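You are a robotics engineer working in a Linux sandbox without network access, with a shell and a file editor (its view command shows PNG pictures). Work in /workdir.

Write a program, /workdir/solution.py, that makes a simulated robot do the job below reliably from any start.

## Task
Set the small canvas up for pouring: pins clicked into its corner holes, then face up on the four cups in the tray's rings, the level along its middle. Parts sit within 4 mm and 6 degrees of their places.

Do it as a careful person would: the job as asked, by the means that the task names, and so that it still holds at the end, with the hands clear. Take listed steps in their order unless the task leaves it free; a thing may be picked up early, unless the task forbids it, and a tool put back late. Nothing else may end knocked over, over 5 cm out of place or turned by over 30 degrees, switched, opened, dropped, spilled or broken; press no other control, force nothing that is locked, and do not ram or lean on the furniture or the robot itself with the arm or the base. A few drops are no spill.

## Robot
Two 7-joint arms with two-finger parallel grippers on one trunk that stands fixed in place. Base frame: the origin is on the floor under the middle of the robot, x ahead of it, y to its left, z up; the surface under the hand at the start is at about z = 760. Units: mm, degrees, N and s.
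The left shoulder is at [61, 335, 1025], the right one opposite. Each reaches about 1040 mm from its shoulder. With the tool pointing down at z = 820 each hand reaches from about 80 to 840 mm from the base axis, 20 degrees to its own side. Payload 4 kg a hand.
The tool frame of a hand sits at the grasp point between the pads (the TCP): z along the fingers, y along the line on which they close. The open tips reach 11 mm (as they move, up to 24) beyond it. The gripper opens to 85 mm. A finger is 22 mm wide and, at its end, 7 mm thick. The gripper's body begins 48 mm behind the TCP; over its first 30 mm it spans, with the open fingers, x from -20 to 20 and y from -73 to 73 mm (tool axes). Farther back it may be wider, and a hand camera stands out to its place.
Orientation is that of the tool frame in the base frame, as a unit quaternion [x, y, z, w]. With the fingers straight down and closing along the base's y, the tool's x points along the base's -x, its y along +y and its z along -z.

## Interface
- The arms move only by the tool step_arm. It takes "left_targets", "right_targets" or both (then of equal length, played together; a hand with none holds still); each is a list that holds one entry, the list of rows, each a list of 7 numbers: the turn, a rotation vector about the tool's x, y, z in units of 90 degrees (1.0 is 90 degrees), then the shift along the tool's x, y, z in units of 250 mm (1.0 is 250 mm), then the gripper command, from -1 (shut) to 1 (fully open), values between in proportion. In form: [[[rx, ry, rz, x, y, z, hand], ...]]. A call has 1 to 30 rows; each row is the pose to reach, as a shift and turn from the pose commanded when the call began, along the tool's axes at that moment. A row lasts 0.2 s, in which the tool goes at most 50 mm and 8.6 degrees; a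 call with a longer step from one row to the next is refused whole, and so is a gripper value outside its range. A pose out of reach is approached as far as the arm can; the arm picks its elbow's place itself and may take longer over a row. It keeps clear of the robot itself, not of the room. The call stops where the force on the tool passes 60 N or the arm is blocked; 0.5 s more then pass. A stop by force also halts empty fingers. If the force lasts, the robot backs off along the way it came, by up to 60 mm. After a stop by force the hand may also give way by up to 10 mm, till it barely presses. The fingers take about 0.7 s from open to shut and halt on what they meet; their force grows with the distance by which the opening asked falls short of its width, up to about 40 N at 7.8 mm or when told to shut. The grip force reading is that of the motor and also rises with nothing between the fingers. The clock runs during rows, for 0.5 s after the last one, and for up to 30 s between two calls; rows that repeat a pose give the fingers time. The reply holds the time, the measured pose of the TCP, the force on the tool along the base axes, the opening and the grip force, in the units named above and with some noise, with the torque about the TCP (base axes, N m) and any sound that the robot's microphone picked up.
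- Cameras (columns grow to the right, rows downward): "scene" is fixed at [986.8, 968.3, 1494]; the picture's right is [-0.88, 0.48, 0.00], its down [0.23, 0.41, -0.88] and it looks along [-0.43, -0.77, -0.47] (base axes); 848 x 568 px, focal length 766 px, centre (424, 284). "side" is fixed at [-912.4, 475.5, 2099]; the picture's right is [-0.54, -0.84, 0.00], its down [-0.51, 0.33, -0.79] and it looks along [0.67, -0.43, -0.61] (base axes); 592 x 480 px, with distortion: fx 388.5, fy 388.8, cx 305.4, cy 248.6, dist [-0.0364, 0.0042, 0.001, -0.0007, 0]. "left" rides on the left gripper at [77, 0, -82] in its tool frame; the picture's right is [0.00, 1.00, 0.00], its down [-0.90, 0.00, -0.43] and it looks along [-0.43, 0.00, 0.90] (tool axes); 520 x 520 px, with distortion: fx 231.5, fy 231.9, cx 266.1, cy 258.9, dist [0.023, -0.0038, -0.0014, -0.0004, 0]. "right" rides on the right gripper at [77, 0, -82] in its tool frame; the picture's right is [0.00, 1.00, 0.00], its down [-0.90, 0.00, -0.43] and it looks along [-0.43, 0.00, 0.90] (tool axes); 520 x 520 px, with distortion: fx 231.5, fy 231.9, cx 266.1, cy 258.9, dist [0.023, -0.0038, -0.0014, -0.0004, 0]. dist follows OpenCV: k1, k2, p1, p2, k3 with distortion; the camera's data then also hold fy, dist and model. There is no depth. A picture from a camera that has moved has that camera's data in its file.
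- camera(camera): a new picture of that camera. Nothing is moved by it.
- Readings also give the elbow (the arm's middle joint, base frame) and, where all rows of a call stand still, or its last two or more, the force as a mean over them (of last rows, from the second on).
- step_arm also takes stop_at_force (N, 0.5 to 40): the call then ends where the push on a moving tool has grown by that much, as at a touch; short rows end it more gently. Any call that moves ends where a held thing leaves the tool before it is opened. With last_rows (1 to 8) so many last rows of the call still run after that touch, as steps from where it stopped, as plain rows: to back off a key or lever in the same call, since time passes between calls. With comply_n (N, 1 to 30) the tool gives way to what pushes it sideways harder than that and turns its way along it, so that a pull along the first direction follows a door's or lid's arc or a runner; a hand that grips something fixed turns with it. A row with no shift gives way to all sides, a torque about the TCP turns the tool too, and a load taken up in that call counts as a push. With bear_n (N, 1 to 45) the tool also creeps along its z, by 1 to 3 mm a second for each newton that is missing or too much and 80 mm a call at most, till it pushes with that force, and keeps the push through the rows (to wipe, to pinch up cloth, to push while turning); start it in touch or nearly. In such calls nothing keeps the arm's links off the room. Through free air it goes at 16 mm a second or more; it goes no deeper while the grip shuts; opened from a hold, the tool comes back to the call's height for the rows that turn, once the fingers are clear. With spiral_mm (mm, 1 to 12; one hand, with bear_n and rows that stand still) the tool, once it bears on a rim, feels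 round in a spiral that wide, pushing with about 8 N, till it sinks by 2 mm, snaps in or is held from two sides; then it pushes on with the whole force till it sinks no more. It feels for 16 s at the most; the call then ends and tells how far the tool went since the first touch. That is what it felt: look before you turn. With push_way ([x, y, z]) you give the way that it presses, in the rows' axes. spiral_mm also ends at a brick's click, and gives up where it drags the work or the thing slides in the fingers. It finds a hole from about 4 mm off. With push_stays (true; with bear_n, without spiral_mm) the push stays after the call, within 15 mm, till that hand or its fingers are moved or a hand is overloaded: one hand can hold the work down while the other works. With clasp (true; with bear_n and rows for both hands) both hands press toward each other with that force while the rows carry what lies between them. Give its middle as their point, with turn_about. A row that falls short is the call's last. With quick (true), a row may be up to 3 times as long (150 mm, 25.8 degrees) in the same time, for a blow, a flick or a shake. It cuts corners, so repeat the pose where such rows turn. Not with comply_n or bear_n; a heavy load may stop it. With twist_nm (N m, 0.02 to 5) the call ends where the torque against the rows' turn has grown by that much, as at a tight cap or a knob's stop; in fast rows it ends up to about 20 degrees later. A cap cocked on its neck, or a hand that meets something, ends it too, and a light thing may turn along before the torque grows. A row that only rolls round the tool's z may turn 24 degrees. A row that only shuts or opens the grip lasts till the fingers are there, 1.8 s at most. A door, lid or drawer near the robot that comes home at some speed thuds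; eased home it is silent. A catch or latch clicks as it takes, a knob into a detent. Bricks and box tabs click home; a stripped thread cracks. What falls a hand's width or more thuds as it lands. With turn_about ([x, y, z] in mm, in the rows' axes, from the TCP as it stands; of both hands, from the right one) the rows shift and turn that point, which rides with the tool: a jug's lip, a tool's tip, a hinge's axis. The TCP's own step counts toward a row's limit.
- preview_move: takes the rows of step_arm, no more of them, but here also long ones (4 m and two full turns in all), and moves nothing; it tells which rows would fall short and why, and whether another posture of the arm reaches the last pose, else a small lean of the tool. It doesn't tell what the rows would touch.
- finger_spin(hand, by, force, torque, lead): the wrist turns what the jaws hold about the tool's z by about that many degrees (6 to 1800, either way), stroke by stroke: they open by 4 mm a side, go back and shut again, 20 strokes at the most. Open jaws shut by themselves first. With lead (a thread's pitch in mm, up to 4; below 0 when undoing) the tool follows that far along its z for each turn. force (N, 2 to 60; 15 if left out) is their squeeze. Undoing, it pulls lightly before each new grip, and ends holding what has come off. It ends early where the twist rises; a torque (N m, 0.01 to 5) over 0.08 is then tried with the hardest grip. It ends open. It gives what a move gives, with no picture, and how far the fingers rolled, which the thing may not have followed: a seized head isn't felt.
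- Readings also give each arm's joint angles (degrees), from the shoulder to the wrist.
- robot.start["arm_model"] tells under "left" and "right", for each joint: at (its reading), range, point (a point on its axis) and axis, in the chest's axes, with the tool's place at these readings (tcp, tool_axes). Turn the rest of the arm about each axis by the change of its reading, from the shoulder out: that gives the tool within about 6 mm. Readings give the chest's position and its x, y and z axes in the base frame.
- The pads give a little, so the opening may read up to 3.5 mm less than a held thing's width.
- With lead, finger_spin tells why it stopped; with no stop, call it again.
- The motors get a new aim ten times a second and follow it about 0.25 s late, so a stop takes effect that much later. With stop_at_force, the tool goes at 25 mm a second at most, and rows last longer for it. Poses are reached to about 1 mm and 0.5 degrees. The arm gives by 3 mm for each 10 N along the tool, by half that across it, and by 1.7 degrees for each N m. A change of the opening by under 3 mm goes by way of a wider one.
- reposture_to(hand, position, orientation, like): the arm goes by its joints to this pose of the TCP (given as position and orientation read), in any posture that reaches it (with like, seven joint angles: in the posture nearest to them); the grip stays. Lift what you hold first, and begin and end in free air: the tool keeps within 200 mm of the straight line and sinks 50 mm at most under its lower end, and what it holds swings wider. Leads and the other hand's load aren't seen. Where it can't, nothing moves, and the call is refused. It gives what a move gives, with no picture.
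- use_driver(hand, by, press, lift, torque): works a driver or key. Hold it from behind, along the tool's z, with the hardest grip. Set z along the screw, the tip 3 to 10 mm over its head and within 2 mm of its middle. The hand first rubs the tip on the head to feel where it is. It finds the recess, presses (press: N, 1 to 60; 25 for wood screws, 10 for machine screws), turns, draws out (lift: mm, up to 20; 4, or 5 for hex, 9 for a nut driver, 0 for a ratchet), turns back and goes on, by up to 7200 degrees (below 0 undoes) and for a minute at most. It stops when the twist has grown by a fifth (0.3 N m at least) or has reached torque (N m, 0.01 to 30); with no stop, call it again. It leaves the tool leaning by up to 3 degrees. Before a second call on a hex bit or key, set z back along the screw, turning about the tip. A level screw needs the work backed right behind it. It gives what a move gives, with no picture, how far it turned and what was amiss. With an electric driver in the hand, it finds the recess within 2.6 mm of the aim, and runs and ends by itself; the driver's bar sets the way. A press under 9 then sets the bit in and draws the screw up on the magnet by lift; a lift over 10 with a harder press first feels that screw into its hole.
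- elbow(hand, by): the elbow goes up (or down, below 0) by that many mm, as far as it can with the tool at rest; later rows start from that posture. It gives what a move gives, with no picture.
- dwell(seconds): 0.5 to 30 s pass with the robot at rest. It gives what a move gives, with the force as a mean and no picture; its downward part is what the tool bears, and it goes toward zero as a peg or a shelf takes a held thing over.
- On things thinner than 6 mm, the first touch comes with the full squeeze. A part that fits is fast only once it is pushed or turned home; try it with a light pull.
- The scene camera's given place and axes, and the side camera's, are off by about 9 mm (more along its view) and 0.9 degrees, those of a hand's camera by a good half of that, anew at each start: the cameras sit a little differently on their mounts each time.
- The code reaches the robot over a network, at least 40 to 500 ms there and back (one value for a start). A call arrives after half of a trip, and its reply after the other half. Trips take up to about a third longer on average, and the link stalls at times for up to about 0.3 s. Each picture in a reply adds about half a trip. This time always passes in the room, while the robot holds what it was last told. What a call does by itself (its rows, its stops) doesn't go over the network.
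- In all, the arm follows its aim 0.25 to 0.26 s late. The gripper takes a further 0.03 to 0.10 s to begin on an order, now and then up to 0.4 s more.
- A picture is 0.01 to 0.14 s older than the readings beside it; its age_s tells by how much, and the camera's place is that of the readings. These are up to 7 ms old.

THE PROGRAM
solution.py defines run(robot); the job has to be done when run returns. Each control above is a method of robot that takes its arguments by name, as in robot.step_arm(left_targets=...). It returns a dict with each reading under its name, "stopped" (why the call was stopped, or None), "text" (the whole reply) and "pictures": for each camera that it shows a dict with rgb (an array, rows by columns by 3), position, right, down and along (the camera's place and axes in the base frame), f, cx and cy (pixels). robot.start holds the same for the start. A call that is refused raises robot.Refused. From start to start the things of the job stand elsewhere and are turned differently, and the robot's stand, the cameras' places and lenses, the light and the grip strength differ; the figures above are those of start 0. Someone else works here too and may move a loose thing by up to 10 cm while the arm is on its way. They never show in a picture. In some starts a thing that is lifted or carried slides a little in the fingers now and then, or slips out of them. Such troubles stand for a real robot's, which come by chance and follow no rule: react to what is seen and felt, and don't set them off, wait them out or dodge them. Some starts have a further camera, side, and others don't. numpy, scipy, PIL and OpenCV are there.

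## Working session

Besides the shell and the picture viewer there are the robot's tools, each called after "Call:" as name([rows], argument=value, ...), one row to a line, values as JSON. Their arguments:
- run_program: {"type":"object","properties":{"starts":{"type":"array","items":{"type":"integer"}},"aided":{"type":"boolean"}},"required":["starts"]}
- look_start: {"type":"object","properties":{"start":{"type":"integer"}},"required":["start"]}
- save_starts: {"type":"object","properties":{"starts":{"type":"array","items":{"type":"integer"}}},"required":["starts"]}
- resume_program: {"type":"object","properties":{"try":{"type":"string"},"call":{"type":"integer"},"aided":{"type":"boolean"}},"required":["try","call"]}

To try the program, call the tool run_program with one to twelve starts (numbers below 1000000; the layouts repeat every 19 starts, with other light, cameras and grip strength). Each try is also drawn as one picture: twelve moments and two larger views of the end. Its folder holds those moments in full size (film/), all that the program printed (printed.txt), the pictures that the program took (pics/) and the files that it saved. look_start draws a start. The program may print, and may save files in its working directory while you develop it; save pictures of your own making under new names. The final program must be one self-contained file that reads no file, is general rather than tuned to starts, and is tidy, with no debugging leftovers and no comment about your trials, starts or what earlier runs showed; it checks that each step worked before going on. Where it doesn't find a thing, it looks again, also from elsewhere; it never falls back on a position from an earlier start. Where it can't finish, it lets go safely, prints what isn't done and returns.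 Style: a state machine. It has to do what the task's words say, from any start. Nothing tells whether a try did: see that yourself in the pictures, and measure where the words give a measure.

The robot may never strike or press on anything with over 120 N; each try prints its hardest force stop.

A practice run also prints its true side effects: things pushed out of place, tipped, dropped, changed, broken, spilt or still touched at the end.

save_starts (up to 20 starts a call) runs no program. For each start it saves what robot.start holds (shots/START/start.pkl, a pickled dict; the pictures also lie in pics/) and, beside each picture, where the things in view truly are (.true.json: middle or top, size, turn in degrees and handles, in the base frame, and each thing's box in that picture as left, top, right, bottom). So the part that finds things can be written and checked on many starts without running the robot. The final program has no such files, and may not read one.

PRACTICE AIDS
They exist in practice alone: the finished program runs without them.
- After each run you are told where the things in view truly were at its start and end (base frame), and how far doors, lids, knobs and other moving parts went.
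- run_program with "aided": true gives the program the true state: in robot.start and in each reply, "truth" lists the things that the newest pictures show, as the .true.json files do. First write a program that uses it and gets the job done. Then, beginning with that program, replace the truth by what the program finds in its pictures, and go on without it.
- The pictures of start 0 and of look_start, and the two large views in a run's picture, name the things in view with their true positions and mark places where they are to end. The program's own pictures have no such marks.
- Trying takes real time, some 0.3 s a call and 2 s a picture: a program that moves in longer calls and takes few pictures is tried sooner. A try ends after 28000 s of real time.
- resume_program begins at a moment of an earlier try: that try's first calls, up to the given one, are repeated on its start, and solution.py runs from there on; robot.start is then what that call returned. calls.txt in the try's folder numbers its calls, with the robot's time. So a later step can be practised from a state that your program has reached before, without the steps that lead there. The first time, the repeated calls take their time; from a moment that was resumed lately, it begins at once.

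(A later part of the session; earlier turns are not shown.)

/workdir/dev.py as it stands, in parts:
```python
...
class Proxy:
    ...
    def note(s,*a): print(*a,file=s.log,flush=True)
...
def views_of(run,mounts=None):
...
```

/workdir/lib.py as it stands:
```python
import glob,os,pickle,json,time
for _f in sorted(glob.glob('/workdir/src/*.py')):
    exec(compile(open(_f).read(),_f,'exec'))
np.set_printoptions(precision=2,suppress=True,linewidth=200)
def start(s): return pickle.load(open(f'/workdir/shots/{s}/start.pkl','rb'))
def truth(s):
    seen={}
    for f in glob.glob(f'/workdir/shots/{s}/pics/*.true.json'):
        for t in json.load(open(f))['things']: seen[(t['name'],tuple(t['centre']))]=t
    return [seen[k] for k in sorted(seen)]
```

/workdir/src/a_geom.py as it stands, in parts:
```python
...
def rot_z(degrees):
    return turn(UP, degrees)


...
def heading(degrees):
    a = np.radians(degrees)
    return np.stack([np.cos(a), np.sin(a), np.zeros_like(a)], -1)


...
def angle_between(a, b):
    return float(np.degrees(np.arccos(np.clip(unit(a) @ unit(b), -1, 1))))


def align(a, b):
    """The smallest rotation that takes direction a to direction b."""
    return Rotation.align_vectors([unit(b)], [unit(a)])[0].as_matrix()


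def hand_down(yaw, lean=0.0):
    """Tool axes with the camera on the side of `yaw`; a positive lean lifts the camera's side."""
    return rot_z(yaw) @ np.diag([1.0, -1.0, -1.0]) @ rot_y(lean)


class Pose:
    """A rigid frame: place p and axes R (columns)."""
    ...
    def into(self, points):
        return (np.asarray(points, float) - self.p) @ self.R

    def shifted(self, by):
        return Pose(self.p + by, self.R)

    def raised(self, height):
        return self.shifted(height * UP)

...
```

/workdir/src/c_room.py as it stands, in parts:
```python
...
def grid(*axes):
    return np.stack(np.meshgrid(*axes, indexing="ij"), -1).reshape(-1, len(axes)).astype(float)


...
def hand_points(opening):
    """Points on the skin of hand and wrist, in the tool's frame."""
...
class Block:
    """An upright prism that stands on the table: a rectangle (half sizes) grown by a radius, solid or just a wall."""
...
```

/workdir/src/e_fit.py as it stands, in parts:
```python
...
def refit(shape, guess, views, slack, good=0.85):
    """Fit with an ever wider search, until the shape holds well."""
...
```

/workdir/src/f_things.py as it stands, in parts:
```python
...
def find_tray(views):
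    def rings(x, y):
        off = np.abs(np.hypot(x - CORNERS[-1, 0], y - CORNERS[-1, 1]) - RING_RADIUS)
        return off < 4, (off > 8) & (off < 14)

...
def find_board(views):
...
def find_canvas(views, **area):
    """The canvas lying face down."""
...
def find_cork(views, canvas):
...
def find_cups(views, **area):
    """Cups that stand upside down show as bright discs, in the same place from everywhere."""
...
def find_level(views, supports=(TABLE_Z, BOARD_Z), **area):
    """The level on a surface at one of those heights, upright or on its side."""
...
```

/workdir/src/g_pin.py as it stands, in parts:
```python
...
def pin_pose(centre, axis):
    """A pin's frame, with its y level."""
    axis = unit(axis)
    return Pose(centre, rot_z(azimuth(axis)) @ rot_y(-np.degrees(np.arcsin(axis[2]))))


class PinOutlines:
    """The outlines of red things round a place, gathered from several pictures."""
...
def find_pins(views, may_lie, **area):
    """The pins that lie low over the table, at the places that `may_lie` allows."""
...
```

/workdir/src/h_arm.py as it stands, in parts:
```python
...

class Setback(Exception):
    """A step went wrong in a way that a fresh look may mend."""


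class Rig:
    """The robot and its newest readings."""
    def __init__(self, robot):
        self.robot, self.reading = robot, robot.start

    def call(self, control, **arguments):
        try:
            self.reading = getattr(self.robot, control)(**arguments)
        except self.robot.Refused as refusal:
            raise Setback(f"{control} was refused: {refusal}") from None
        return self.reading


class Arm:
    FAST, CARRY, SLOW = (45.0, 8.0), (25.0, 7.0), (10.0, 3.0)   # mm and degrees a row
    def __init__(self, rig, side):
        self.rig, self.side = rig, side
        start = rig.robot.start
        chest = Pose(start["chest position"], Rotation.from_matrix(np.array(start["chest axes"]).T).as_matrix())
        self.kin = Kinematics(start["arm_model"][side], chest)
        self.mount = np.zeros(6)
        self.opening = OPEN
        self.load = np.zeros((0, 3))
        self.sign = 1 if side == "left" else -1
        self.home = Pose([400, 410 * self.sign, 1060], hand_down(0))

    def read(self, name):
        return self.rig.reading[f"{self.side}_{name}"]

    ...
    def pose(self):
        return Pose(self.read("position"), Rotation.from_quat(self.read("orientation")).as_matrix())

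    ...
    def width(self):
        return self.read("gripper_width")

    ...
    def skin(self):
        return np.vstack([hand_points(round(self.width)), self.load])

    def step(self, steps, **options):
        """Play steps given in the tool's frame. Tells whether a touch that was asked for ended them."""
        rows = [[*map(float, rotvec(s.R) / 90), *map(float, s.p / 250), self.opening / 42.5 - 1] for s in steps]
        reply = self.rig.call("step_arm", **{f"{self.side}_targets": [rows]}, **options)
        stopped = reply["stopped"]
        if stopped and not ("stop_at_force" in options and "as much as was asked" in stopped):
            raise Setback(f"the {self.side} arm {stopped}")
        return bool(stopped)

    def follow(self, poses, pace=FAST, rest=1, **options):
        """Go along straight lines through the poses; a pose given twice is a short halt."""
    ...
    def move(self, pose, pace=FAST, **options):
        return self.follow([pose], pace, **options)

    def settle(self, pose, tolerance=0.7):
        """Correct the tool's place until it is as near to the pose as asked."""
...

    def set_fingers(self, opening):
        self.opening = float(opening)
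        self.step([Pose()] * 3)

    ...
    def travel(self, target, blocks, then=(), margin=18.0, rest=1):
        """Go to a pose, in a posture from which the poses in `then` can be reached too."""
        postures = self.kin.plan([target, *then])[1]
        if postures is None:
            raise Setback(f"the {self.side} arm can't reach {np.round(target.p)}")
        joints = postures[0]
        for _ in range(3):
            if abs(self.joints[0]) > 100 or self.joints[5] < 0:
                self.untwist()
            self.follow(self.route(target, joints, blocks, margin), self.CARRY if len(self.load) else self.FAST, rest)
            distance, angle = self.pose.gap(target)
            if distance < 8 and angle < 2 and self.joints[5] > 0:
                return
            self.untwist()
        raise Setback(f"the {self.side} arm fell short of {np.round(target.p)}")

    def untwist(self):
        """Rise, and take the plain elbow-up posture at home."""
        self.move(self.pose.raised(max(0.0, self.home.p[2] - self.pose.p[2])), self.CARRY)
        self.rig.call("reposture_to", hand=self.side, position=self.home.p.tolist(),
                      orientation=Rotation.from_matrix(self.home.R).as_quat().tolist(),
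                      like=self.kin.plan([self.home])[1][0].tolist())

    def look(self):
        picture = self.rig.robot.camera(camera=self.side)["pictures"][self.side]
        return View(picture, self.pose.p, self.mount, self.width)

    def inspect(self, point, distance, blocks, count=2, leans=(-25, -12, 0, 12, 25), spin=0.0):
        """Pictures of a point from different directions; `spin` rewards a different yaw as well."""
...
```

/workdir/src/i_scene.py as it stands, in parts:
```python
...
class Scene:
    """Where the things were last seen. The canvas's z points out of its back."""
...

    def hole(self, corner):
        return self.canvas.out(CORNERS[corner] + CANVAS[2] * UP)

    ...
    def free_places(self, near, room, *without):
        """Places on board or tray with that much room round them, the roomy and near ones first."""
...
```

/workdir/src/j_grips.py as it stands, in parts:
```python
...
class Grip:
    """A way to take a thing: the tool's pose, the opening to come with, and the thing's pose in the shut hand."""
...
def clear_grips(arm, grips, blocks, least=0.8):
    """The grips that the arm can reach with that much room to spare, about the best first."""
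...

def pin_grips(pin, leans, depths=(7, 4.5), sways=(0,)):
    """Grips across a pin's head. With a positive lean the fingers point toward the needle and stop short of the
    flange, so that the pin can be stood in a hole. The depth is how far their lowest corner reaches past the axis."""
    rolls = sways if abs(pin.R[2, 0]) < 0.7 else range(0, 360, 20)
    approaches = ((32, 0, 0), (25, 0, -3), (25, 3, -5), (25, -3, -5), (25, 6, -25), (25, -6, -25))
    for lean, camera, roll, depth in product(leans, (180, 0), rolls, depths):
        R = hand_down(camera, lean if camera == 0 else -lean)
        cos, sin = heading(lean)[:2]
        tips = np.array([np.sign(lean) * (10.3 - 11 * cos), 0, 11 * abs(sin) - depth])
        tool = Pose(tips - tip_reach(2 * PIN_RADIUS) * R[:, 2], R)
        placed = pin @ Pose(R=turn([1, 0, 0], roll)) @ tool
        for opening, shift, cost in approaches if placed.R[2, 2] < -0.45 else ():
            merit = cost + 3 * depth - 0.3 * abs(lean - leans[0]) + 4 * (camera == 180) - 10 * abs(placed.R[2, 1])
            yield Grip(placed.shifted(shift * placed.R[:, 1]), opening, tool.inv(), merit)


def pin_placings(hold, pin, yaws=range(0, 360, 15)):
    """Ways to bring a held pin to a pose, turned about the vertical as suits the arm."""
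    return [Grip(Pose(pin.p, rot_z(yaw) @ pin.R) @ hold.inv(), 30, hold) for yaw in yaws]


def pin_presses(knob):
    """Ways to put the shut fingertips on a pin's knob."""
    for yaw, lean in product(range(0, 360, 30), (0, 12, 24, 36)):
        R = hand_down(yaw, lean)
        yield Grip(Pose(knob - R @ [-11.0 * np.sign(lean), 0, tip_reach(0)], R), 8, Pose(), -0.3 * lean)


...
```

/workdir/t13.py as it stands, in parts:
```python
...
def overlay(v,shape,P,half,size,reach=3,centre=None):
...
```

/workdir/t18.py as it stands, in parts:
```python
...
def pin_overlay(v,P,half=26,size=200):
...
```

```bash
cd /workdir; python - <<'EOF'
s=open('src/j_grips.py').read()
s=s.replace("def pin_grips(pin, leans, depths=(7, 4.5), sways=(0,)):","def pin_grips(pin, leans, depths=(7, 4.5), sways=(0,), slides=(0,)):")
s=s.replace("for lean, camera, roll, depth in product(leans, (180, 0), rolls, depths):","for lean, camera, roll, depth, slide in product(leans, (180, 0), rolls, depths, slides):")
s=s.replace("tips = np.array([np.sign(lean) * (10.3 - 11 * cos), 0,","tips = np.array([np.sign(lean) * (10.3 - 11 * cos) + slide, 0,")
s=s.replace("""            merit = cost + 3 * depth - 0.3 * abs(lean - leans[0]) + 4 * (camera == 180) - 10 * abs(placed.R[2, 1])
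            yield Grip(placed.shifted(shift * placed.R[:, 1]), opening, tool.inv(), merit)""",
"""            merit = 3 * depth - 0.3 * abs(lean - leans[0]) + 4 * (camera == 180) - 10 * abs(placed.R[2, 1]) - abs(slide)
            yield Grip(placed.shifted(shift * placed.R[:, 1]), opening, tool.inv(), merit + cost)""")
open('src/j_grips.py','w').write(s)
s=open('src/h_arm.py').read()
s=s.replace('''    def set_fingers(self, opening):''','''    def lower(self, pose, force):
        """Feel the way to a pose. Tells by how many mm a touch kept the tool above it."""
        self.move(pose, self.SLOW, stop_at_force=force)
        return self.pose.p[2] - pose.p[2]

    def rise(self, height):
        self.move(self.pose.raised(height), self.CARRY)

    def set_fingers(self, opening):''')
s=s.replace("self.move(self.pose.raised(max(0.0, self.home.p[2] - self.pose.p[2])), self.CARRY)","self.rise(max(0.0, self.home.p[2] - self.pose.p[2]))")
s=s.replace('''        return self.reading


class Arm''','''        self.snaps += "snap" in str(self.reading.get("heard"))
        return self.reading


class Arm''').replace("self.robot, self.reading = robot, robot.start","self.robot, self.reading, self.snaps = robot, robot.start, 0")
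open('src/h_arm.py','w').write(s)
EOF
cat > src/k_job.py <<'EOF'
# ---------------------------------------------------------------- the job

class State(Enum):
    SURVEY = auto()
    CHOOSE = auto()
    PICK_PIN = auto()
    TURN_PIN = auto()
    SEAT_PIN = auto()
    PRESS_PIN = auto()
    PICK_CUP = auto()
    PLACE_CUP = auto()
    LIFT_CANVAS = auto()
    PASS_CANVAS = auto()
    LAY_CANVAS = auto()
    REGRIP_CANVAS = auto()
    PICK_LEVEL = auto()
    PASS_LEVEL = auto()
    LAY_LEVEL = auto()
    CHECK = auto()
    RECOVER = auto()
    GIVE_UP = auto()
    DONE = auto()


def first(options, failure):
    option = next(iter(options), None)
    if option is None:
        raise Setback(failure)
    return option


def require(condition, failure):
    if not condition:
        raise Setback(failure)


class Job:
    """The state machine. Each state is a method of the same name that returns the next state."""

    MOST_SETBACKS = 14

    def __init__(self, robot):
        self.rig = Rig(robot)
        self.left, self.right = self.arms = Arm(self.rig, "left"), Arm(self.rig, "right")
        self.scene = Scene()
        self.state = State.SURVEY
        self.clicked = set()                # corners whose pin is known to be home
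        self.calibrated = False
        self.setbacks = 0

    def advance(self):
        try:
            self.state = getattr(self, self.state.name.lower())()
        except Setback as setback:
            self.setbacks += 1
            print(f"{self.state.name}: {setback}")
            self.state = State.RECOVER if self.setbacks < self.MOST_SETBACKS else State.GIVE_UP

    # ------------------------------------------------------------ looking round

    def survey(self):
        scene = self.scene
        blocks = scene.blocks() if scene.board else [Block([600, 0], 0, [500, 900], 900)]
        shift = 35 * (self.setbacks % 3 > 0) * heading(137.0 * self.setbacks)
        views = []
        for arm in self.arms:
            arm.travel(arm.home, blocks)
        for arm in self.arms:
            for x, y, lean in ((480, 380, 5), (630, 380, 8), (630, 130, 8), (480, 130, 5)):
                arm.travel(Pose([x, y * arm.sign, 1060] + shift, hand_down(0, lean)), blocks, rest=2)
                views.append(arm.look())
            arm.travel(arm.home, blocks)
        if not self.calibrated:
            self.calibrate(find_tray(views))
        board = find_board(views)
        require(board, "the board isn't in sight")
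        scene.board = board
        canvas = find_canvas(views)
        require(canvas, "the canvas isn't in sight")
        scene.set_canvas(canvas)
        scene.cork = find_cork(views, scene.canvas)
        scene.pins = find_pins(views, scene.may_hold_loose_pin)
        scene.cups = [cup for cup, share in find_cups(views)[:4] if share > 0.6]
        scene.level = find_level(views)
        return State.CHOOSE

    def calibrate(self, tray):
        """Find how each hand camera sits on its mount, from pictures of the tray's rings."""
        require(tray, "the tray isn't in sight")
        blocks = [Block(tray.p, 0, [230, 900], 825), Block(tray.p + [420, 0, 0], 0, [240, 900], 895)]
        for arm in self.arms:
            views = arm.inspect(tray.p, 230, blocks, 5, spin=0.5)
            arm.travel(arm.home, blocks)
            arm.mount[:] = 0
            tray, share = fit(tray_shape, tray, views, [10, 10, 0.2, 0, 0, 4], (14, 8, 4, 2, 2), arm.mount)
            require(share > 0.8, f"the {arm.side} camera's pictures of the tray don't agree")
        self.scene.tray, self.calibrated = tray, True

    def choose(self):
        scene = self.scene
        if len(self.clicked) < 4:
            if scene.filled - self.clicked:
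                return State.PRESS_PIN
            return State.SEAT_PIN if self.left.held == "pin" else State.PICK_PIN
        return State.DONE

    def recover(self):
        return State.GIVE_UP

    def give_up(self):
        return State.DONE

    # ------------------------------------------------------------ taking and leaving

    def take(self, arm, grip, name, width, still_there, squeeze=OPEN):
        """Come down on a thing, look once more, and shut the fingers by `squeeze` mm more than its width."""
        arm.opening = grip.opening
        arm.travel(grip.tool.raised(45), self.scene.blocks(), then=[grip.tool], rest=2)
        require(still_there(arm.look()), f"the {name} has moved")
        require(arm.lower(grip.tool.raised(14), 5) < 4, f"something is in the way to the {name}")
        arm.settle(grip.tool.raised(14))
        require(arm.lower(grip.tool, 4) < 3, f"the fingers don't get round the {name}")
        arm.settle(grip.tool, 1.0)
        thing = grip.tool @ grip.hold
        arm.set_fingers(max(0.0, width - squeeze))
        require(abs(arm.width - width + 1) < 3.5, f"the fingers missed the {name}")
        arm.held, arm.hold = name, grip.hold.shifted((arm.pose.into(thing.p) - grip.hold.p) * [1, 0, 1])
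        arm.grasp_width = arm.width

    def release(self, arm, opening, rise=45):
        arm.set_fingers(opening)
        arm.held = None
        arm.rise(rise)

    # ------------------------------------------------------------ pins

    def look_at_pin(self, pin):
        scene = self.scene
        views = self.left.inspect(pin.p, 185, scene.blocks(), 3)
        near = find_pins(views, scene.may_hold_loose_pin, centre=pin.p[:2], half=(55, 55))
        scene.pins = near + [other for other in scene.pins if np.abs(other.p - pin.p).max() > 50
                             and all(other.gap(new)[0] > 12 for new in near)]
        return first(sorted(near, key=lambda new: new.gap(pin)[0]), "the pin is no longer where it was seen")

    def slanting_grip(self, pin):
        """A grip with which the pin can go straight into a hole."""
        return next(clear_grips(self.left, pin_grips(pin, (45, 35, 55)), self.scene.blocks(pin)), None)

    def steep_grip(self, pin):
        """Any grip with which the pin can be laid down better."""
        grips = pin_grips(pin, (0, 20, -20, -45), (7, 4.5, 3), (0, 13, -13), (0, 8, -8))
        return next(clear_grips(self.left, grips, self.scene.blocks(pin), 0.4), None)

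    def pick_pin(self):
        scene, arm = self.scene, self.left

        def handiness(pin):
            slanting = self.slanting_grip(pin)
            grip = slanting or self.steep_grip(pin)
            return grip.merit + 20 * bool(slanting) if grip else -np.inf

        def still_there(view):
            seen, merit = PinOutlines([view], pin.p).fit(pin, [2, 2, 0.3, 0, 1, 4], (1.0, 0.5))
            return merit > 0.3 and seen.gap(pin)[0] < 3

        require(scene.pins, "no loose pin is in sight")
        pin = self.look_at_pin(max(scene.pins, key=handiness))
        grip = self.slanting_grip(pin)
        direct = grip is not None and grip.merit > 10
        if not direct:
            grip = self.steep_grip(pin)
            require(grip, "the fingers have no room round the pin")
        self.take(arm, grip, "pin", 2 * PIN_RADIUS, still_there)
        scene.pins.remove(pin)
        arm.rise(30)
        return State.SEAT_PIN if direct else State.TURN_PIN

    def feel_pin_in_hand(self, view):
        """Measure how the held pin sits between the pads."""
        arm = self.left
        guess = view.tool @ arm.hold
        pin, merit = PinOutlines([view], guess.p).fit(guess, [2, 0.2, 2, 0, 5, 0.5], (2.0, 1.0, 0.5))
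        require(merit > 0.4, "the pin isn't where the fingers took it")
        arm.hold = view.tool.inv() @ pin

    def turn_pin(self):
        """Lay the held pin on a free place, pointing so that a slanting grip can take it."""
        scene, arm = self.scene, self.left
        blocks = scene.blocks()

        def layings():
            for place in scene.free_places(arm.pose.p, 22):
                for yaw in (180, 225, 135, 270, 90):
                    pin = pin_pose(place + (PIN_RADIUS + 0.6) * UP, heading(yaw))
                    swings = [pin_pose(pin.p, heading(yaw + by)) for by in (-15, 15)]
                    if all(next(clear_grips(arm, pin_grips(swung, (45,), (7,)), blocks), None) for swung in swings):
                        yield from ((pin, grip) for grip in clear_grips(arm, pin_placings(arm.hold, pin, [0]), blocks))

        pin, laying = first(layings(), "there is no free place for the pin")
        arm.travel(laying.tool.raised(25), blocks, then=[laying.tool], rest=2)
        self.feel_pin_in_hand(arm.look())
        arm.lower((pin @ arm.hold.inv()).raised(-1.5), 2)
        self.release(arm, 30)
        scene.pins.append(pin)
        return State.PICK_PIN

    def seat_pin(self):
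        scene, arm = self.scene, self.left
        corner = max(set(range(4)) - scene.filled, key=lambda i: np.linalg.norm(scene.hole(i) - arm.kin.shoulder))

        def seating():
            placings = pin_placings(arm.hold, pin_pose(scene.hole(corner) + PIN_HALF * UP, -UP))
            for placing in placings:
                placing.merit = -0.05 * arm.pose.gap(placing.tool)[1]
            return first(clear_grips(arm, placings, scene.blocks(), -4), "the pin can't be brought to its hole").tool

        home = seating()
        arm.travel(home.raised(30), scene.blocks(), then=[home], rest=2)
        view = arm.look()
        self.feel_pin_in_hand(view)
        canvas, share = refit(canvas_back_shape, scene.canvas, [view], FLAT, 0.7)
        require(share > 0.5, "the canvas has moved")
        scene.canvas = canvas
        pin = view.tool @ arm.hold
        home = Pose(scene.hole(corner) + PIN_HALF * UP, align(pin.R[:, 0], -UP) @ pin.R) @ arm.hold.inv()
        needle = PIN_TIP - PIN_HALF
        arm.move(home.raised(needle + 4), Arm.SLOW)
        arm.settle(home.raised(needle + 2.5), 0.5)
        snaps = self.rig.snaps
        if arm.lower(home.raised(3), 4) > needle - 6:
            arm.step([Pose()] * 3, bear_n=10, spiral_mm=4, push_way=(arm.pose.R.T @ -UP).tolist())
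        require(arm.pose.p[2] - home.p[2] < needle - 4, "the needle doesn't find its hole")
        if self.rig.snaps == snaps:
            arm.lower(home.raised(-20), 14)
        scene.filled.add(corner)
        if self.rig.snaps > snaps:
            self.clicked.add(corner)
        self.release(arm, 30)
        return State.CHOOSE

    def press_pin(self):
        scene, arm = self.scene, self.left
        corner = min(scene.filled - self.clicked)
        knob = scene.hole(corner) + 2 * PIN_HALF * UP
        press = first(clear_grips(arm, pin_presses(knob + 3 * UP), scene.blocks(), -2), "the pin's knob is out of reach")
        home = press.tool.raised(-3)
        arm.opening = 0.0
        arm.travel(home.raised(20), scene.blocks(), then=[home])
        arm.settle(home.raised(14), 1.0)
        snaps = self.rig.snaps
        height = arm.lower(home.raised(-25), 18) - 25
        arm.rise(45)
        require(self.rig.snaps > snaps, f"the pin didn't click {height}")
        self.clicked.add(corner)
        return State.CHOOSE


def run(robot):
    job = Job(robot)
    while job.state is not State.DONE:
        job.advance()
EOF
python - <<'EOF'
s=open('/workdir/src/h_arm.py').read()
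s=s.replace("        self.load = np.zeros((0, 3))\n","        self.held, self.hold, self.grasp_width = None, None, 0.0    # the name, pose and width of what it holds\n")
s=s.replace('''        return np.vstack([hand_points(round(self.width)), self.load])''','''        load = [self.hold.out(LOADS[self.held])] if self.held else []
        return np.vstack([hand_points(round(max(self.width, self.opening))), *load])''')
s=s.replace("self.CARRY if len(self.load) else self.FAST","self.CARRY if self.held else self.FAST")
s=s.replace('''class Setback(Exception):''','''LOADS = {"pin": grid([-13, 0, 13, PIN_TIP], [-6, 6], [-6, 6]),
         "cup": np.vstack([CUP_RIM * heading(np.arange(0, 360, 30.0)) + z * UP for z in (-CUP_HALF, 0)]),
         "canvas": grid(np.linspace(-1, 1, 11), np.linspace(-1, 1, 9), [-1, 3.9]) * CANVAS,
         "level": grid(np.linspace(-1, 1, 11), [-1, 1], [-1, 1]) * LEVEL}


class Setback(Exception):''')
s=s.replace('''            raise Setback(f"the {self.side} arm {stopped}")
''','''            raise Setback(f"the {self.side} arm {stopped}")
        if self.held and abs(self.width - self.grasp_width) > 3.5 and self.opening < self.grasp_width:
            raise Setback(f"the {self.held} has slipped out of the {self.side} hand")
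''')
open('/workdir/src/h_arm.py','w').write(s)
s=open('/workdir/src/i_scene.py').read()
s=s.replace('''    def hole(self, corner):''','''    def set_canvas(self, canvas):
        """Take a new sighting of the canvas; it looks the same both ways round, so its corners keep their numbers."""
        turned = self.canvas is not None and canvas.R[:, 0] @ self.canvas.R[:, 0] < 0
        self.canvas = canvas @ Pose(R=rot_z(180 * turned))

    def hole(self, corner):''')
open('/workdir/src/i_scene.py','w').write(s)
EOF
cat > harness.py <<'EOF'
"""Dev only: runs the job with logging, snapshots for resume, and optional hooks from cfg.py."""
from dev import *
import lib,traceback,copy,importlib,builtins
def fmt(P):
    if P is None: return 'None'
    if isinstance(P,Pose): return '<%.1f %.1f %.1f y%.1f e%.1f z%.1f>'%(*P.p,P.yaw,np.degrees(np.arcsin(np.clip(P.R[2,0],-1,1))),angle_between(P.R[:,2],UP))
    if isinstance(P,(list,tuple)): return '['+' '.join(fmt(x) for x in P)+']'
    if isinstance(P,(float,np.floating)): return '%.2f'%P
    return str(P)
def snapshot(job):
    rb=job.rig.robot; rd=job.rig.reading; job.rig.robot=None; job.rig.reading={k:v for k,v in rd.items() if k not in('pictures','truth')}
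    b=pickle.dumps(job); job.rig.robot=rb; job.rig.reading=rd; return b
def play(robot):
    import cfg
    s=int(os.getcwd().split('start')[-1].split('_')[0]); job=None; base=0
    if 'arm_model' not in robot.start:
        snaps={}
        for f in sorted(glob.glob(f'/workdir/runs/*_start{s}*/states.pkl')): 
            for n,(t,b) in pickle.load(open(f,'rb')).items():
                if n==cfg.CALL and (not cfg.TRY or cfg.TRY in f): snaps[f]=b
        job=pickle.loads(snaps[sorted(snaps)[-1]]); base=cfg.CALL
    px=Proxy(robot,base)
    if job is None: job=Job(px)
    else: job.rig.robot=px
    depth=[0]
    def spy(owner,name,label=None):
        f=getattr(owner,name)
        def g(*a,**k):
            depth[0]+=1
            try: r=f(*a,**k)
            finally: depth[0]-=1
            if not depth[0]: px.note('   >',name,getattr(a[0],'__name__','') if a else '',('from '+fmt(a[1])) if len(a)>1 and isinstance(a[1],Pose) else '',fmt(r))
            return r
        setattr(owner,name,g)
    for n in [n for n in dir(lib) if n.startswith(('find_','fit','refit'))]: spy(lib,n)
    spy(PinOutlines,'fit')
    lib.print=lambda *a:(px.note('!!',*a),builtins.print(px.n,*a))
    states={}; t0=time.time()
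    if hasattr(cfg,'before'): cfg.before(job,px,s)
    while job.state is not State.DONE:
        states[px.n]=(job.state.name,snapshot(job)); pickle.dump(states,open('states.pkl','wb'))
        px.tag=job.state.name; px.note('==',px.n,job.state.name,'real %.0f'%(time.time()-t0))
        if hasattr(cfg,'stop') and cfg.stop(job,px,s): break
        try: job.advance()
        except Exception: px.note(traceback.format_exc()); builtins.print(traceback.format_exc()[-500:]); break
    if hasattr(cfg,'after'): cfg.after(job,px,s)
    px.note('== END',px.n); builtins.print('calls',px.n,'setbacks',job.setbacks,'real %.0f'%(time.time()-t0))
EOF
cat > cfg.py <<'EOF'
CALL=0; TRY=''
EOF
cat > solution.py <<'EOF'
import sys; sys.path.insert(0,'/workdir')
import harness
def run(robot): harness.play(robot)
EOF
python -c "import harness"
```

```text
(no output)
```

Call:
run_program(starts=[0,9], aided=true)

```text
start 0: the program ran to its end; ended at 185 s after 75 calls; force stops 0; side effects: push pin is still touched; picture: runs/013_start0/film.png
truly, at the start (base frame, mm): drip tray middle [589.0, -98.0, 776.0], turned 84.0 degrees; riser cup middle [622.0, -312.0, 793.0], turned -63.0 degrees; riser cup middle [584.0, -428.0, 793.0], turned 99.0 degrees; riser cup middle [797.0, -166.0, 793.0], turned -78.0 degrees; riser cup middle [784.0, -298.0, 793.0], turned -71.0 degrees; small canvas middle [695.0, 173.0, 777.0], turned -90.0 degrees; pocket level middle [490.0, -362.0, 783.0], turned 114.0 degrees; giant push pin middle [477.0, 84.0, 777.0], turned -164.0 degrees; giant push pin middle [490.0, 131.0, 777.0], turned 60.0 degrees; giant push pin middle [568.0, 254.0, 777.0], turned 70.0 degrees; giant push pin middle [491.0, 247.0, 777.0], turned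 -179.0 degrees; cork block middle [535.0, 160.0, 776.0], turned -90.0 degrees; blue work board middle [635.0, -100.0, 764.0], turned -90.0 degrees
truly, at the end (base frame, mm): drip tray middle [589.0, -98.0, 776.0], turned 84.0 degrees; riser cup middle [622.0, -312.0, 793.0], turned -63.0 degrees; riser cup middle [584.0, -428.0, 793.0], turned 99.0 degrees; riser cup middle [797.0, -166.0, 793.0], turned -78.0 degrees; riser cup middle [784.0, -298.0, 793.0], turned -71.0 degrees; small canvas middle [695.0, 172.0, 777.0], turned -90.0 degrees; pocket level middle [490.0, -362.0, 783.0], turned 114.0 degrees; giant push pin middle [477.0, 84.0, 777.0], turned -164.0 degrees; giant push pin middle [490.0, 131.0, 777.0], turned 60.0 degrees; giant push pin middle [568.0, 254.0, 777.0], turned 70.0 degrees; giant push pin middle [754.0, 86.0, 797.0], turned 126.0 degrees; teal paint bottle middle [924.0, -8.0, 870.0], turned -91.0 degrees; blue work board middle [635.0, -100.0, 764.0], turned -90.0 degrees; gold paint bottle middle [923.0, -53.0, 870.0], turned -91.0 degrees; cork block middle [535.0, 160.0, 776.0], turned -90.0 degrees; cream paint bottle middle [924.0, -97.0, 870.0], turned -91.0 degrees
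75 SEAT_PIN: the left arm stopped in row 3 (left hand): it sank and bears again, or is held from two sides; the commanded pose is now the measured one
calls 75 setbacks 1 real 142

start 9: the program ran to its end; ended at 187 s after 77 calls; force stops 0; side effects: push pin is still touched; picture: runs/013_start9/film.png
truly, at the start (base frame, mm): drip tray middle [620.0, 0.0, 776.0], turned -90.0 degrees; riser cup middle [571.0, -283.0, 793.0], turned 51.0 degrees; riser cup middle [589.0, -374.0, 793.0], turned 174.0 degrees; riser cup middle [690.0, -215.0, 793.0], turned 50.0 degrees; riser cup middle [690.0, -310.0, 793.0], turned 120.0 degrees; small canvas middle [642.0, 292.0, 777.0], turned -14.0 degrees; pocket level middle [432.0, -85.0, 783.0], turned 94.0 degrees; giant push pin middle [480.0, 95.0, 777.0], turned 65.0 degrees; giant push pin middle [404.0, 59.0, 779.0], turned -97.0 degrees; giant push pin middle [403.0, 313.0, 769.0], turned 159.0 degrees; giant push pin middle [400.0, 162.0, 769.0], turned 19.0 degrees; blue work board middle [585.0, 0.0, 764.0], turned -90.0 degrees; cork block middle [485.0, 260.0, 776.0], turned -90.0 degrees
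truly, at the end (base frame, mm): drip tray middle [620.0, 0.0, 776.0], turned -90.0 degrees; riser cup middle [571.0, -283.0, 793.0], turned 51.0 degrees; riser cup middle [589.0, -374.0, 793.0], turned 174.0 degrees; riser cup middle [690.0, -215.0, 793.0], turned 50.0 degrees; riser cup middle [690.0, -310.0, 793.0], turned 120.0 degrees; small canvas middle [642.0, 293.0, 777.0], turned -14.0 degrees; pocket level middle [432.0, -85.0, 783.0], turned 94.0 degrees; giant push pin middle [480.0, 95.0, 777.0], turned 65.0 degrees; giant push pin middle [404.0, 59.0, 779.0], turned -97.0 degrees; giant push pin middle [740.0, 328.0, 798.0], turned -131.0 degrees; giant push pin middle [400.0, 162.0, 769.0], turned 19.0 degrees; stand cup middle [838.0, 423.0, 786.0], turned -80.0 degrees; cork block middle [485.0, 260.0, 776.0], turned -90.0 degrees; teal paint bottle middle [874.0, 92.0, 870.0], turned -91.0 degrees; gold paint bottle middle [873.0, 48.0, 870.0], turned -91.0 degrees; teal paint bottle cap middle [931.0, 91.0, 870.0], turned -91.0 degrees
77 SEAT_PIN: the left arm stopped in row 3 (left hand): it sank and bears again, or is held from two sides; the commanded pose is now the measured one
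calls 77 setbacks 1 real 142
```

```bash
cd /workdir; cat > lg.sh <<'EOF'
#!/bin/bash
# lg.sh RUN FROM TO : log lines between calls
awk -v a=$2 -v b=${3:-99999} '{ if ($1 ~ /^[0-9]+$/) n=$1; if (n>=a && n<=b) print }' runs/$1*/log.txt | sed 's/  */ /g; s/\[ /[/g; s/ \]/]/g' | cut -c1-${W:-230}
EOF
chmod +x lg.sh; ./lg.sh 013_start0 43 | grep -v camera; ./lg.sh 013_start9 70
```

```text
43 step r 15 t99 [597. -109.3 934.6] yaw-60 z25 F [-0.1 0.1 -0.2] w 85.1 0.0 [20 48 21 60 -38 87 -57] 
45 step r 20 t105 [578.1 -106.9 932.3] yaw-140 z25 F [-0.3 0.1 -0.] w 85.1 0.0 [46 31 42 101 -50 42 -118] 
47 step r 19 t110 [484. -59.5 885.6] yaw-20 z25 F [-0.2 -0.2 -0.1] w 85.1 0.0 [69 33 34 105 7 34 -67] 
49 step r 20 t115 [400.1 -412.3 1062.7] yaw-0 z0 F [-0.3 -0.2 0.6] w 85.1 0.0 [19 6 37 98 -4 77 18] 
 > fit tray_shape from <589.1 -98.2 776.2 y84.2 e0.0 z0.0> [<589.2 -98.2 776.1 y84.6 e0.0 z0.0> 1.00]
 > find_board <634.5 -100.1 764.0 y90.1 e0.0 z0.0>
 > find_canvas <694.8 172.5 777.0 y89.9 e-0.1 z0.3>
 > find_cork from <694.8 172.5 777.0 y89.9 e-0.1 z0.3> <534.6 159.8 776.0 y89.9 e0.0 z0.0>
 > find_pins [<494.8 127.9 776.8 y149.3 e1.5 z1.5> <573.6 251.9 776.8 y160.1 e2.7 z2.7> <490.8 253.1 776.7 y-89.2 e3.8 z3.8> <475.1 89.9 776.9 y-74.6 e0.8 z0.8>]
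 > find_cups [[<622.3 -312.3 793.4 y-0.0 e-0.0 z0.3> 0.96] [<784.2 -298.1 793.4 y-0.0 e-0.6 z0.7> 0.92] [<584.9 -428.0 793.9 y-0.0 e0.2 z0.3> 0.87] [<796.6 -166.3 793.4 y-0.0 e-0.1 z0.1> 0.87] [<833.3 -556.9 791.2 y-0.0 e13.8 z13.
 > find_level <490.3 -363.0 783.5 y113.8 e-0.2 z0.2>
== 49 CHOOSE real 99
== 49 PICK_PIN real 99
50 step l 8 t134 [434.7 275.6 879.] yaw-20 z0 F [0.6 -0.4 -0.3] w 85.3 0.1 [13 22 6 114 -3 44 15] 
52 step l 10 t138 [484. 256.9 897.2] yaw-20 z25 F [0.3 0.1 0.4] w 85.3 0.0 [16 43 7 77 0 85 10] 
54 step l 12 t142 [483. 245.7 893.4] yaw40 z25 F [0. 0.2 -0.3] w 85.3 0.1 [9 40 16 86 -24 79 -26] 
 > find_pins [<491.3 253.0 777.4 y-89.9 e0.4 z0.4>]
56 step l 10 t146 [491.2 267.2 842.5] yaw90 z46 F [0.1 0.2 -0.] w 25.4 0.0 [-10 45 16 105 -57 70 -27] 
 > fit from <491.3 253.0 777.4 y-89.9 e0.4 z0.4> [<491.0 254.7 777.5 y-89.7 e0.9 z0.9> 0.85]
58 step l 5 t149 [492.5 267.3 809.7] yaw90 z45 F [-0.3 0.3 -0.8] w 25.4 0.1 [-10 49 15 104 -59 68 -24] 
59 step l 2 t150 [491.3 268. 808.4] yaw91 z45 F [0. 0.2 0.6] w 25.4 0.1 [-10 49 15 105 -59 67 -24] 
60 step l 2 t151 [491.2 267.6 809.4] yaw89 z46 F [0.2 0.9 -0.3] w 25.4 0.0 [-11 49 15 105 -59 68 -23] 
61 step l 3 t153 [490.5 267.5 794.9] yaw91 z46 F [-1.1 -0.2 0.8] w 25.4 0.1 [-11 51 14 105 -60 67 -22] 
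62 step l 3 t155 [491.4 267.2 794.8] yaw91 z46 F [0. 0.1 0.3] w 16.3 39.1 [-11 51 14 105 -60 67 -23] 
63 step l 3 t156 [492.4 266.4 825.1] yaw91 z46 F [-0.3 -0.2 -0.2] w 16.3 39.9 [-10 47 15 104 -58 69 -26] 
== 63 SEAT_PIN real 123
64 step l 17 t161 [619. 168.5 853.] yaw59 z21 F [-1. -0.6 0.1] w 16.3 39.8 [23 66 26 35 -19 102 -67] 
65 step l 17 t165 [738.7 75.8 840.3] yaw45 z45 F [0. 0.1 -0.4] w 16.3 39.7 [54 71 47 52 2 58 -83] 
 > fit from <751.1 88.3 826.4 y97.9 e-89.7 z90.2> [<753.2 90.4 825.5 y47.4 e-81.0 z99.0> 0.87]
 > refit canvas_back_shape from <694.8 172.5 777.0 y89.9 e-0.1 z0.3> [<695.2 173.7 777.0 y89.8 e-0.1 z0.3> 0.68]
67 step l 4 t167 [742.7 75. 835.] yaw45 z36 F [-0.3 -0.2 -0.1] w 16.3 39.3 [48 68 41 48 -3 61 -77] 
68 step l 2 t168 [741.9 76.3 831.5] yaw45 z37 F [0.6 0.2 0.1] w 16.3 39.7 [48 68 41 49 -2 60 -78] 
69 step l 2 t170 [741.8 73.9 830.9] yaw45 z36 F [-0.7 0.4 0.8] w 16.3 39.3 [48 69 41 48 -3 61 -77] 
70 step l 2 t171 [742.5 76.1 832.2] yaw45 z36 F [0.6 -0.1 -0.3] w 16.3 39.8 [48 68 41 50 -3 59 -77] 
71 step l 2 t172 [741.5 74.7 831.4] yaw45 z37 F [-0.6 -1. 0.8] w 16.3 39.7 [48 69 41 49 -2 60 -78] 
72 step l 2 t174 [742. 75. 831.1] yaw45 z36 F [-0.4 -0.3 -0.1] w 16.3 39.7 [48 69 41 48 -3 61 -77] 
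73 step l 2 t175 [741.9 74.9 831.8] yaw45 z36 F [-0.6 0.4 -0.2] w 16.3 39.9 [48 68 41 49 -3 60 -78] 
74 step l 3 t176 [741.6 75.1 828.4] yaw45 z36 F [-0.5 0.5 1.2] w 16.3 39.8 [48 69 41 48 -3 60 -78] stopped in row 2 (left hand): the force on the tool changed by as much as was asked; the c {'stopped in row 2 (left hand)': "the fo
75 step l 3 t185 [741.6 73.4 820.2] yaw45 z39 F [-0.4 0.7 7.3] w 16.3 39.7 [50 70 42 50 -1 58 -80] stopped in row 3 (left hand): it sank and bears again, or is held from two sides; the comm {'the left tool went since the first tou
!! SEAT_PIN: the left arm stopped in row 3 (left hand): it sank and bears again, or is held from two sides; the commanded pose is now the measured one
== 75 RECOVER real 142
== 75 GIVE_UP real 142
== END 75
70 camera left #22 SEAT_PIN
 > fit from <739.2 328.8 828.8 y17.2 e-89.8 z90.1> [<740.9 327.9 828.7 y-26.4 e-83.1 z96.9> 0.74]
 > refit canvas_back_shape from <641.5 292.2 775.9 y166.0 e0.3 z0.4> [<642.1 289.3 775.9 y165.9 e0.3 z0.4> 0.69]
71 step l 4 t178 [725.7 336.3 831.6] yaw-30 z38 F [0.6 -0.8 0.3] w 16.7 44.7 [-24 49 -20 92 -43 17 83] 
72 step l 2 t180 [724.7 334.2 829.2] yaw-30 z38 F [0.6 -0.4 0.1] w 16.7 44.7 [-23 49 -19 92 -43 16 83] 
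73 step l 2 t181 [724.6 336.1 828.7] yaw-30 z38 F [0. 0. -0.6] w 16.7 45.1 [-24 49 -20 92 -44 16 84] 
74 step l 2 t182 [724.5 334.6 830.1] yaw-30 z38 F [0.2 -0.1 0.] w 16.7 44.8 [-24 49 -20 92 -44 16 84] 
75 step l 2 t183 [725.1 335.2 829.8] yaw-30 z38 F [0.4 -0.4 0.4] w 16.7 44.9 [-24 49 -20 93 -44 16 84] 
76 step l 3 t184 [725.3 335. 827.9] yaw-30 z38 F [-0.3 0.2 -0.6] w 16.7 45.1 [-24 49 -21 93 -43 15 84] stopped in row 2 (left hand): the force on the tool changed by as much as was asked; the c {'stopped in row 2 (left hand)': "th
77 step l 3 t187 [725.3 334.9 820.9] yaw-30 z39 F [-0.3 -1.1 5.] w 16.7 45.2 [-26 51 -24 93 -44 13 86] stopped in row 3 (left hand): it sank and bears again, or is held from two sides; the comm {'the left tool went since the first
!! SEAT_PIN: the left arm stopped in row 3 (left hand): it sank and bears again, or is held from two sides; the commanded pose is now the measured one
== 77 RECOVER real 142
== 77 GIVE_UP real 142
== END 77
```

```bash
cd /workdir; cat > rv.py <<'EOF'
"""helpers to review a harness run"""
from t18 import *
import lib
def load(run):
    run=glob.glob(f'/workdir/runs/{run}*')[0]; st=pickle.load(open(run+'/states.pkl','rb'))
    jobs={n:pickle.loads(b) for n,(t,b) in st.items()}; last=jobs[max(jobs)]
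    V,M=views_of(run,{'left':last.left.mount,'right':last.right.mount}); return V,jobs
def at(V,n): return next(v for v in V if v.meta['call']==n)
EOF
cat > t26.py <<'EOF'
from rv import *
ims=[]
for run,s in(('013_start0',0),('013_start9',9)):
    V,J=load(run); j=J[max(n for n in J if J[n].state is State.SEAT_PIN)]; v=V[-1]; print(j.left.mount)
    ims.append(overlay(v,canvas_back_shape,j.scene.canvas,260,700,centre=v.eye.out([0,0,200])))
    P=v.tool@j.left.hold; F,q=PinOutlines([v],P.p).fit(P,[2,.2,2,0,5,.5],(2,1,.5))
    ims.append(np.vstack([pin_overlay(v,P,30,350),pin_overlay(v,F,30,350)]))
cv2.imwrite('v/a.png',np.hstack(ims)[...,::-1])
EOF
python t26.py
```

```text
[ 4.45  0.45  1.77 -0.21 -0.52  0.13]
[ 5.35 -0.77 14.24 -0.25  0.49 -0.01]
```

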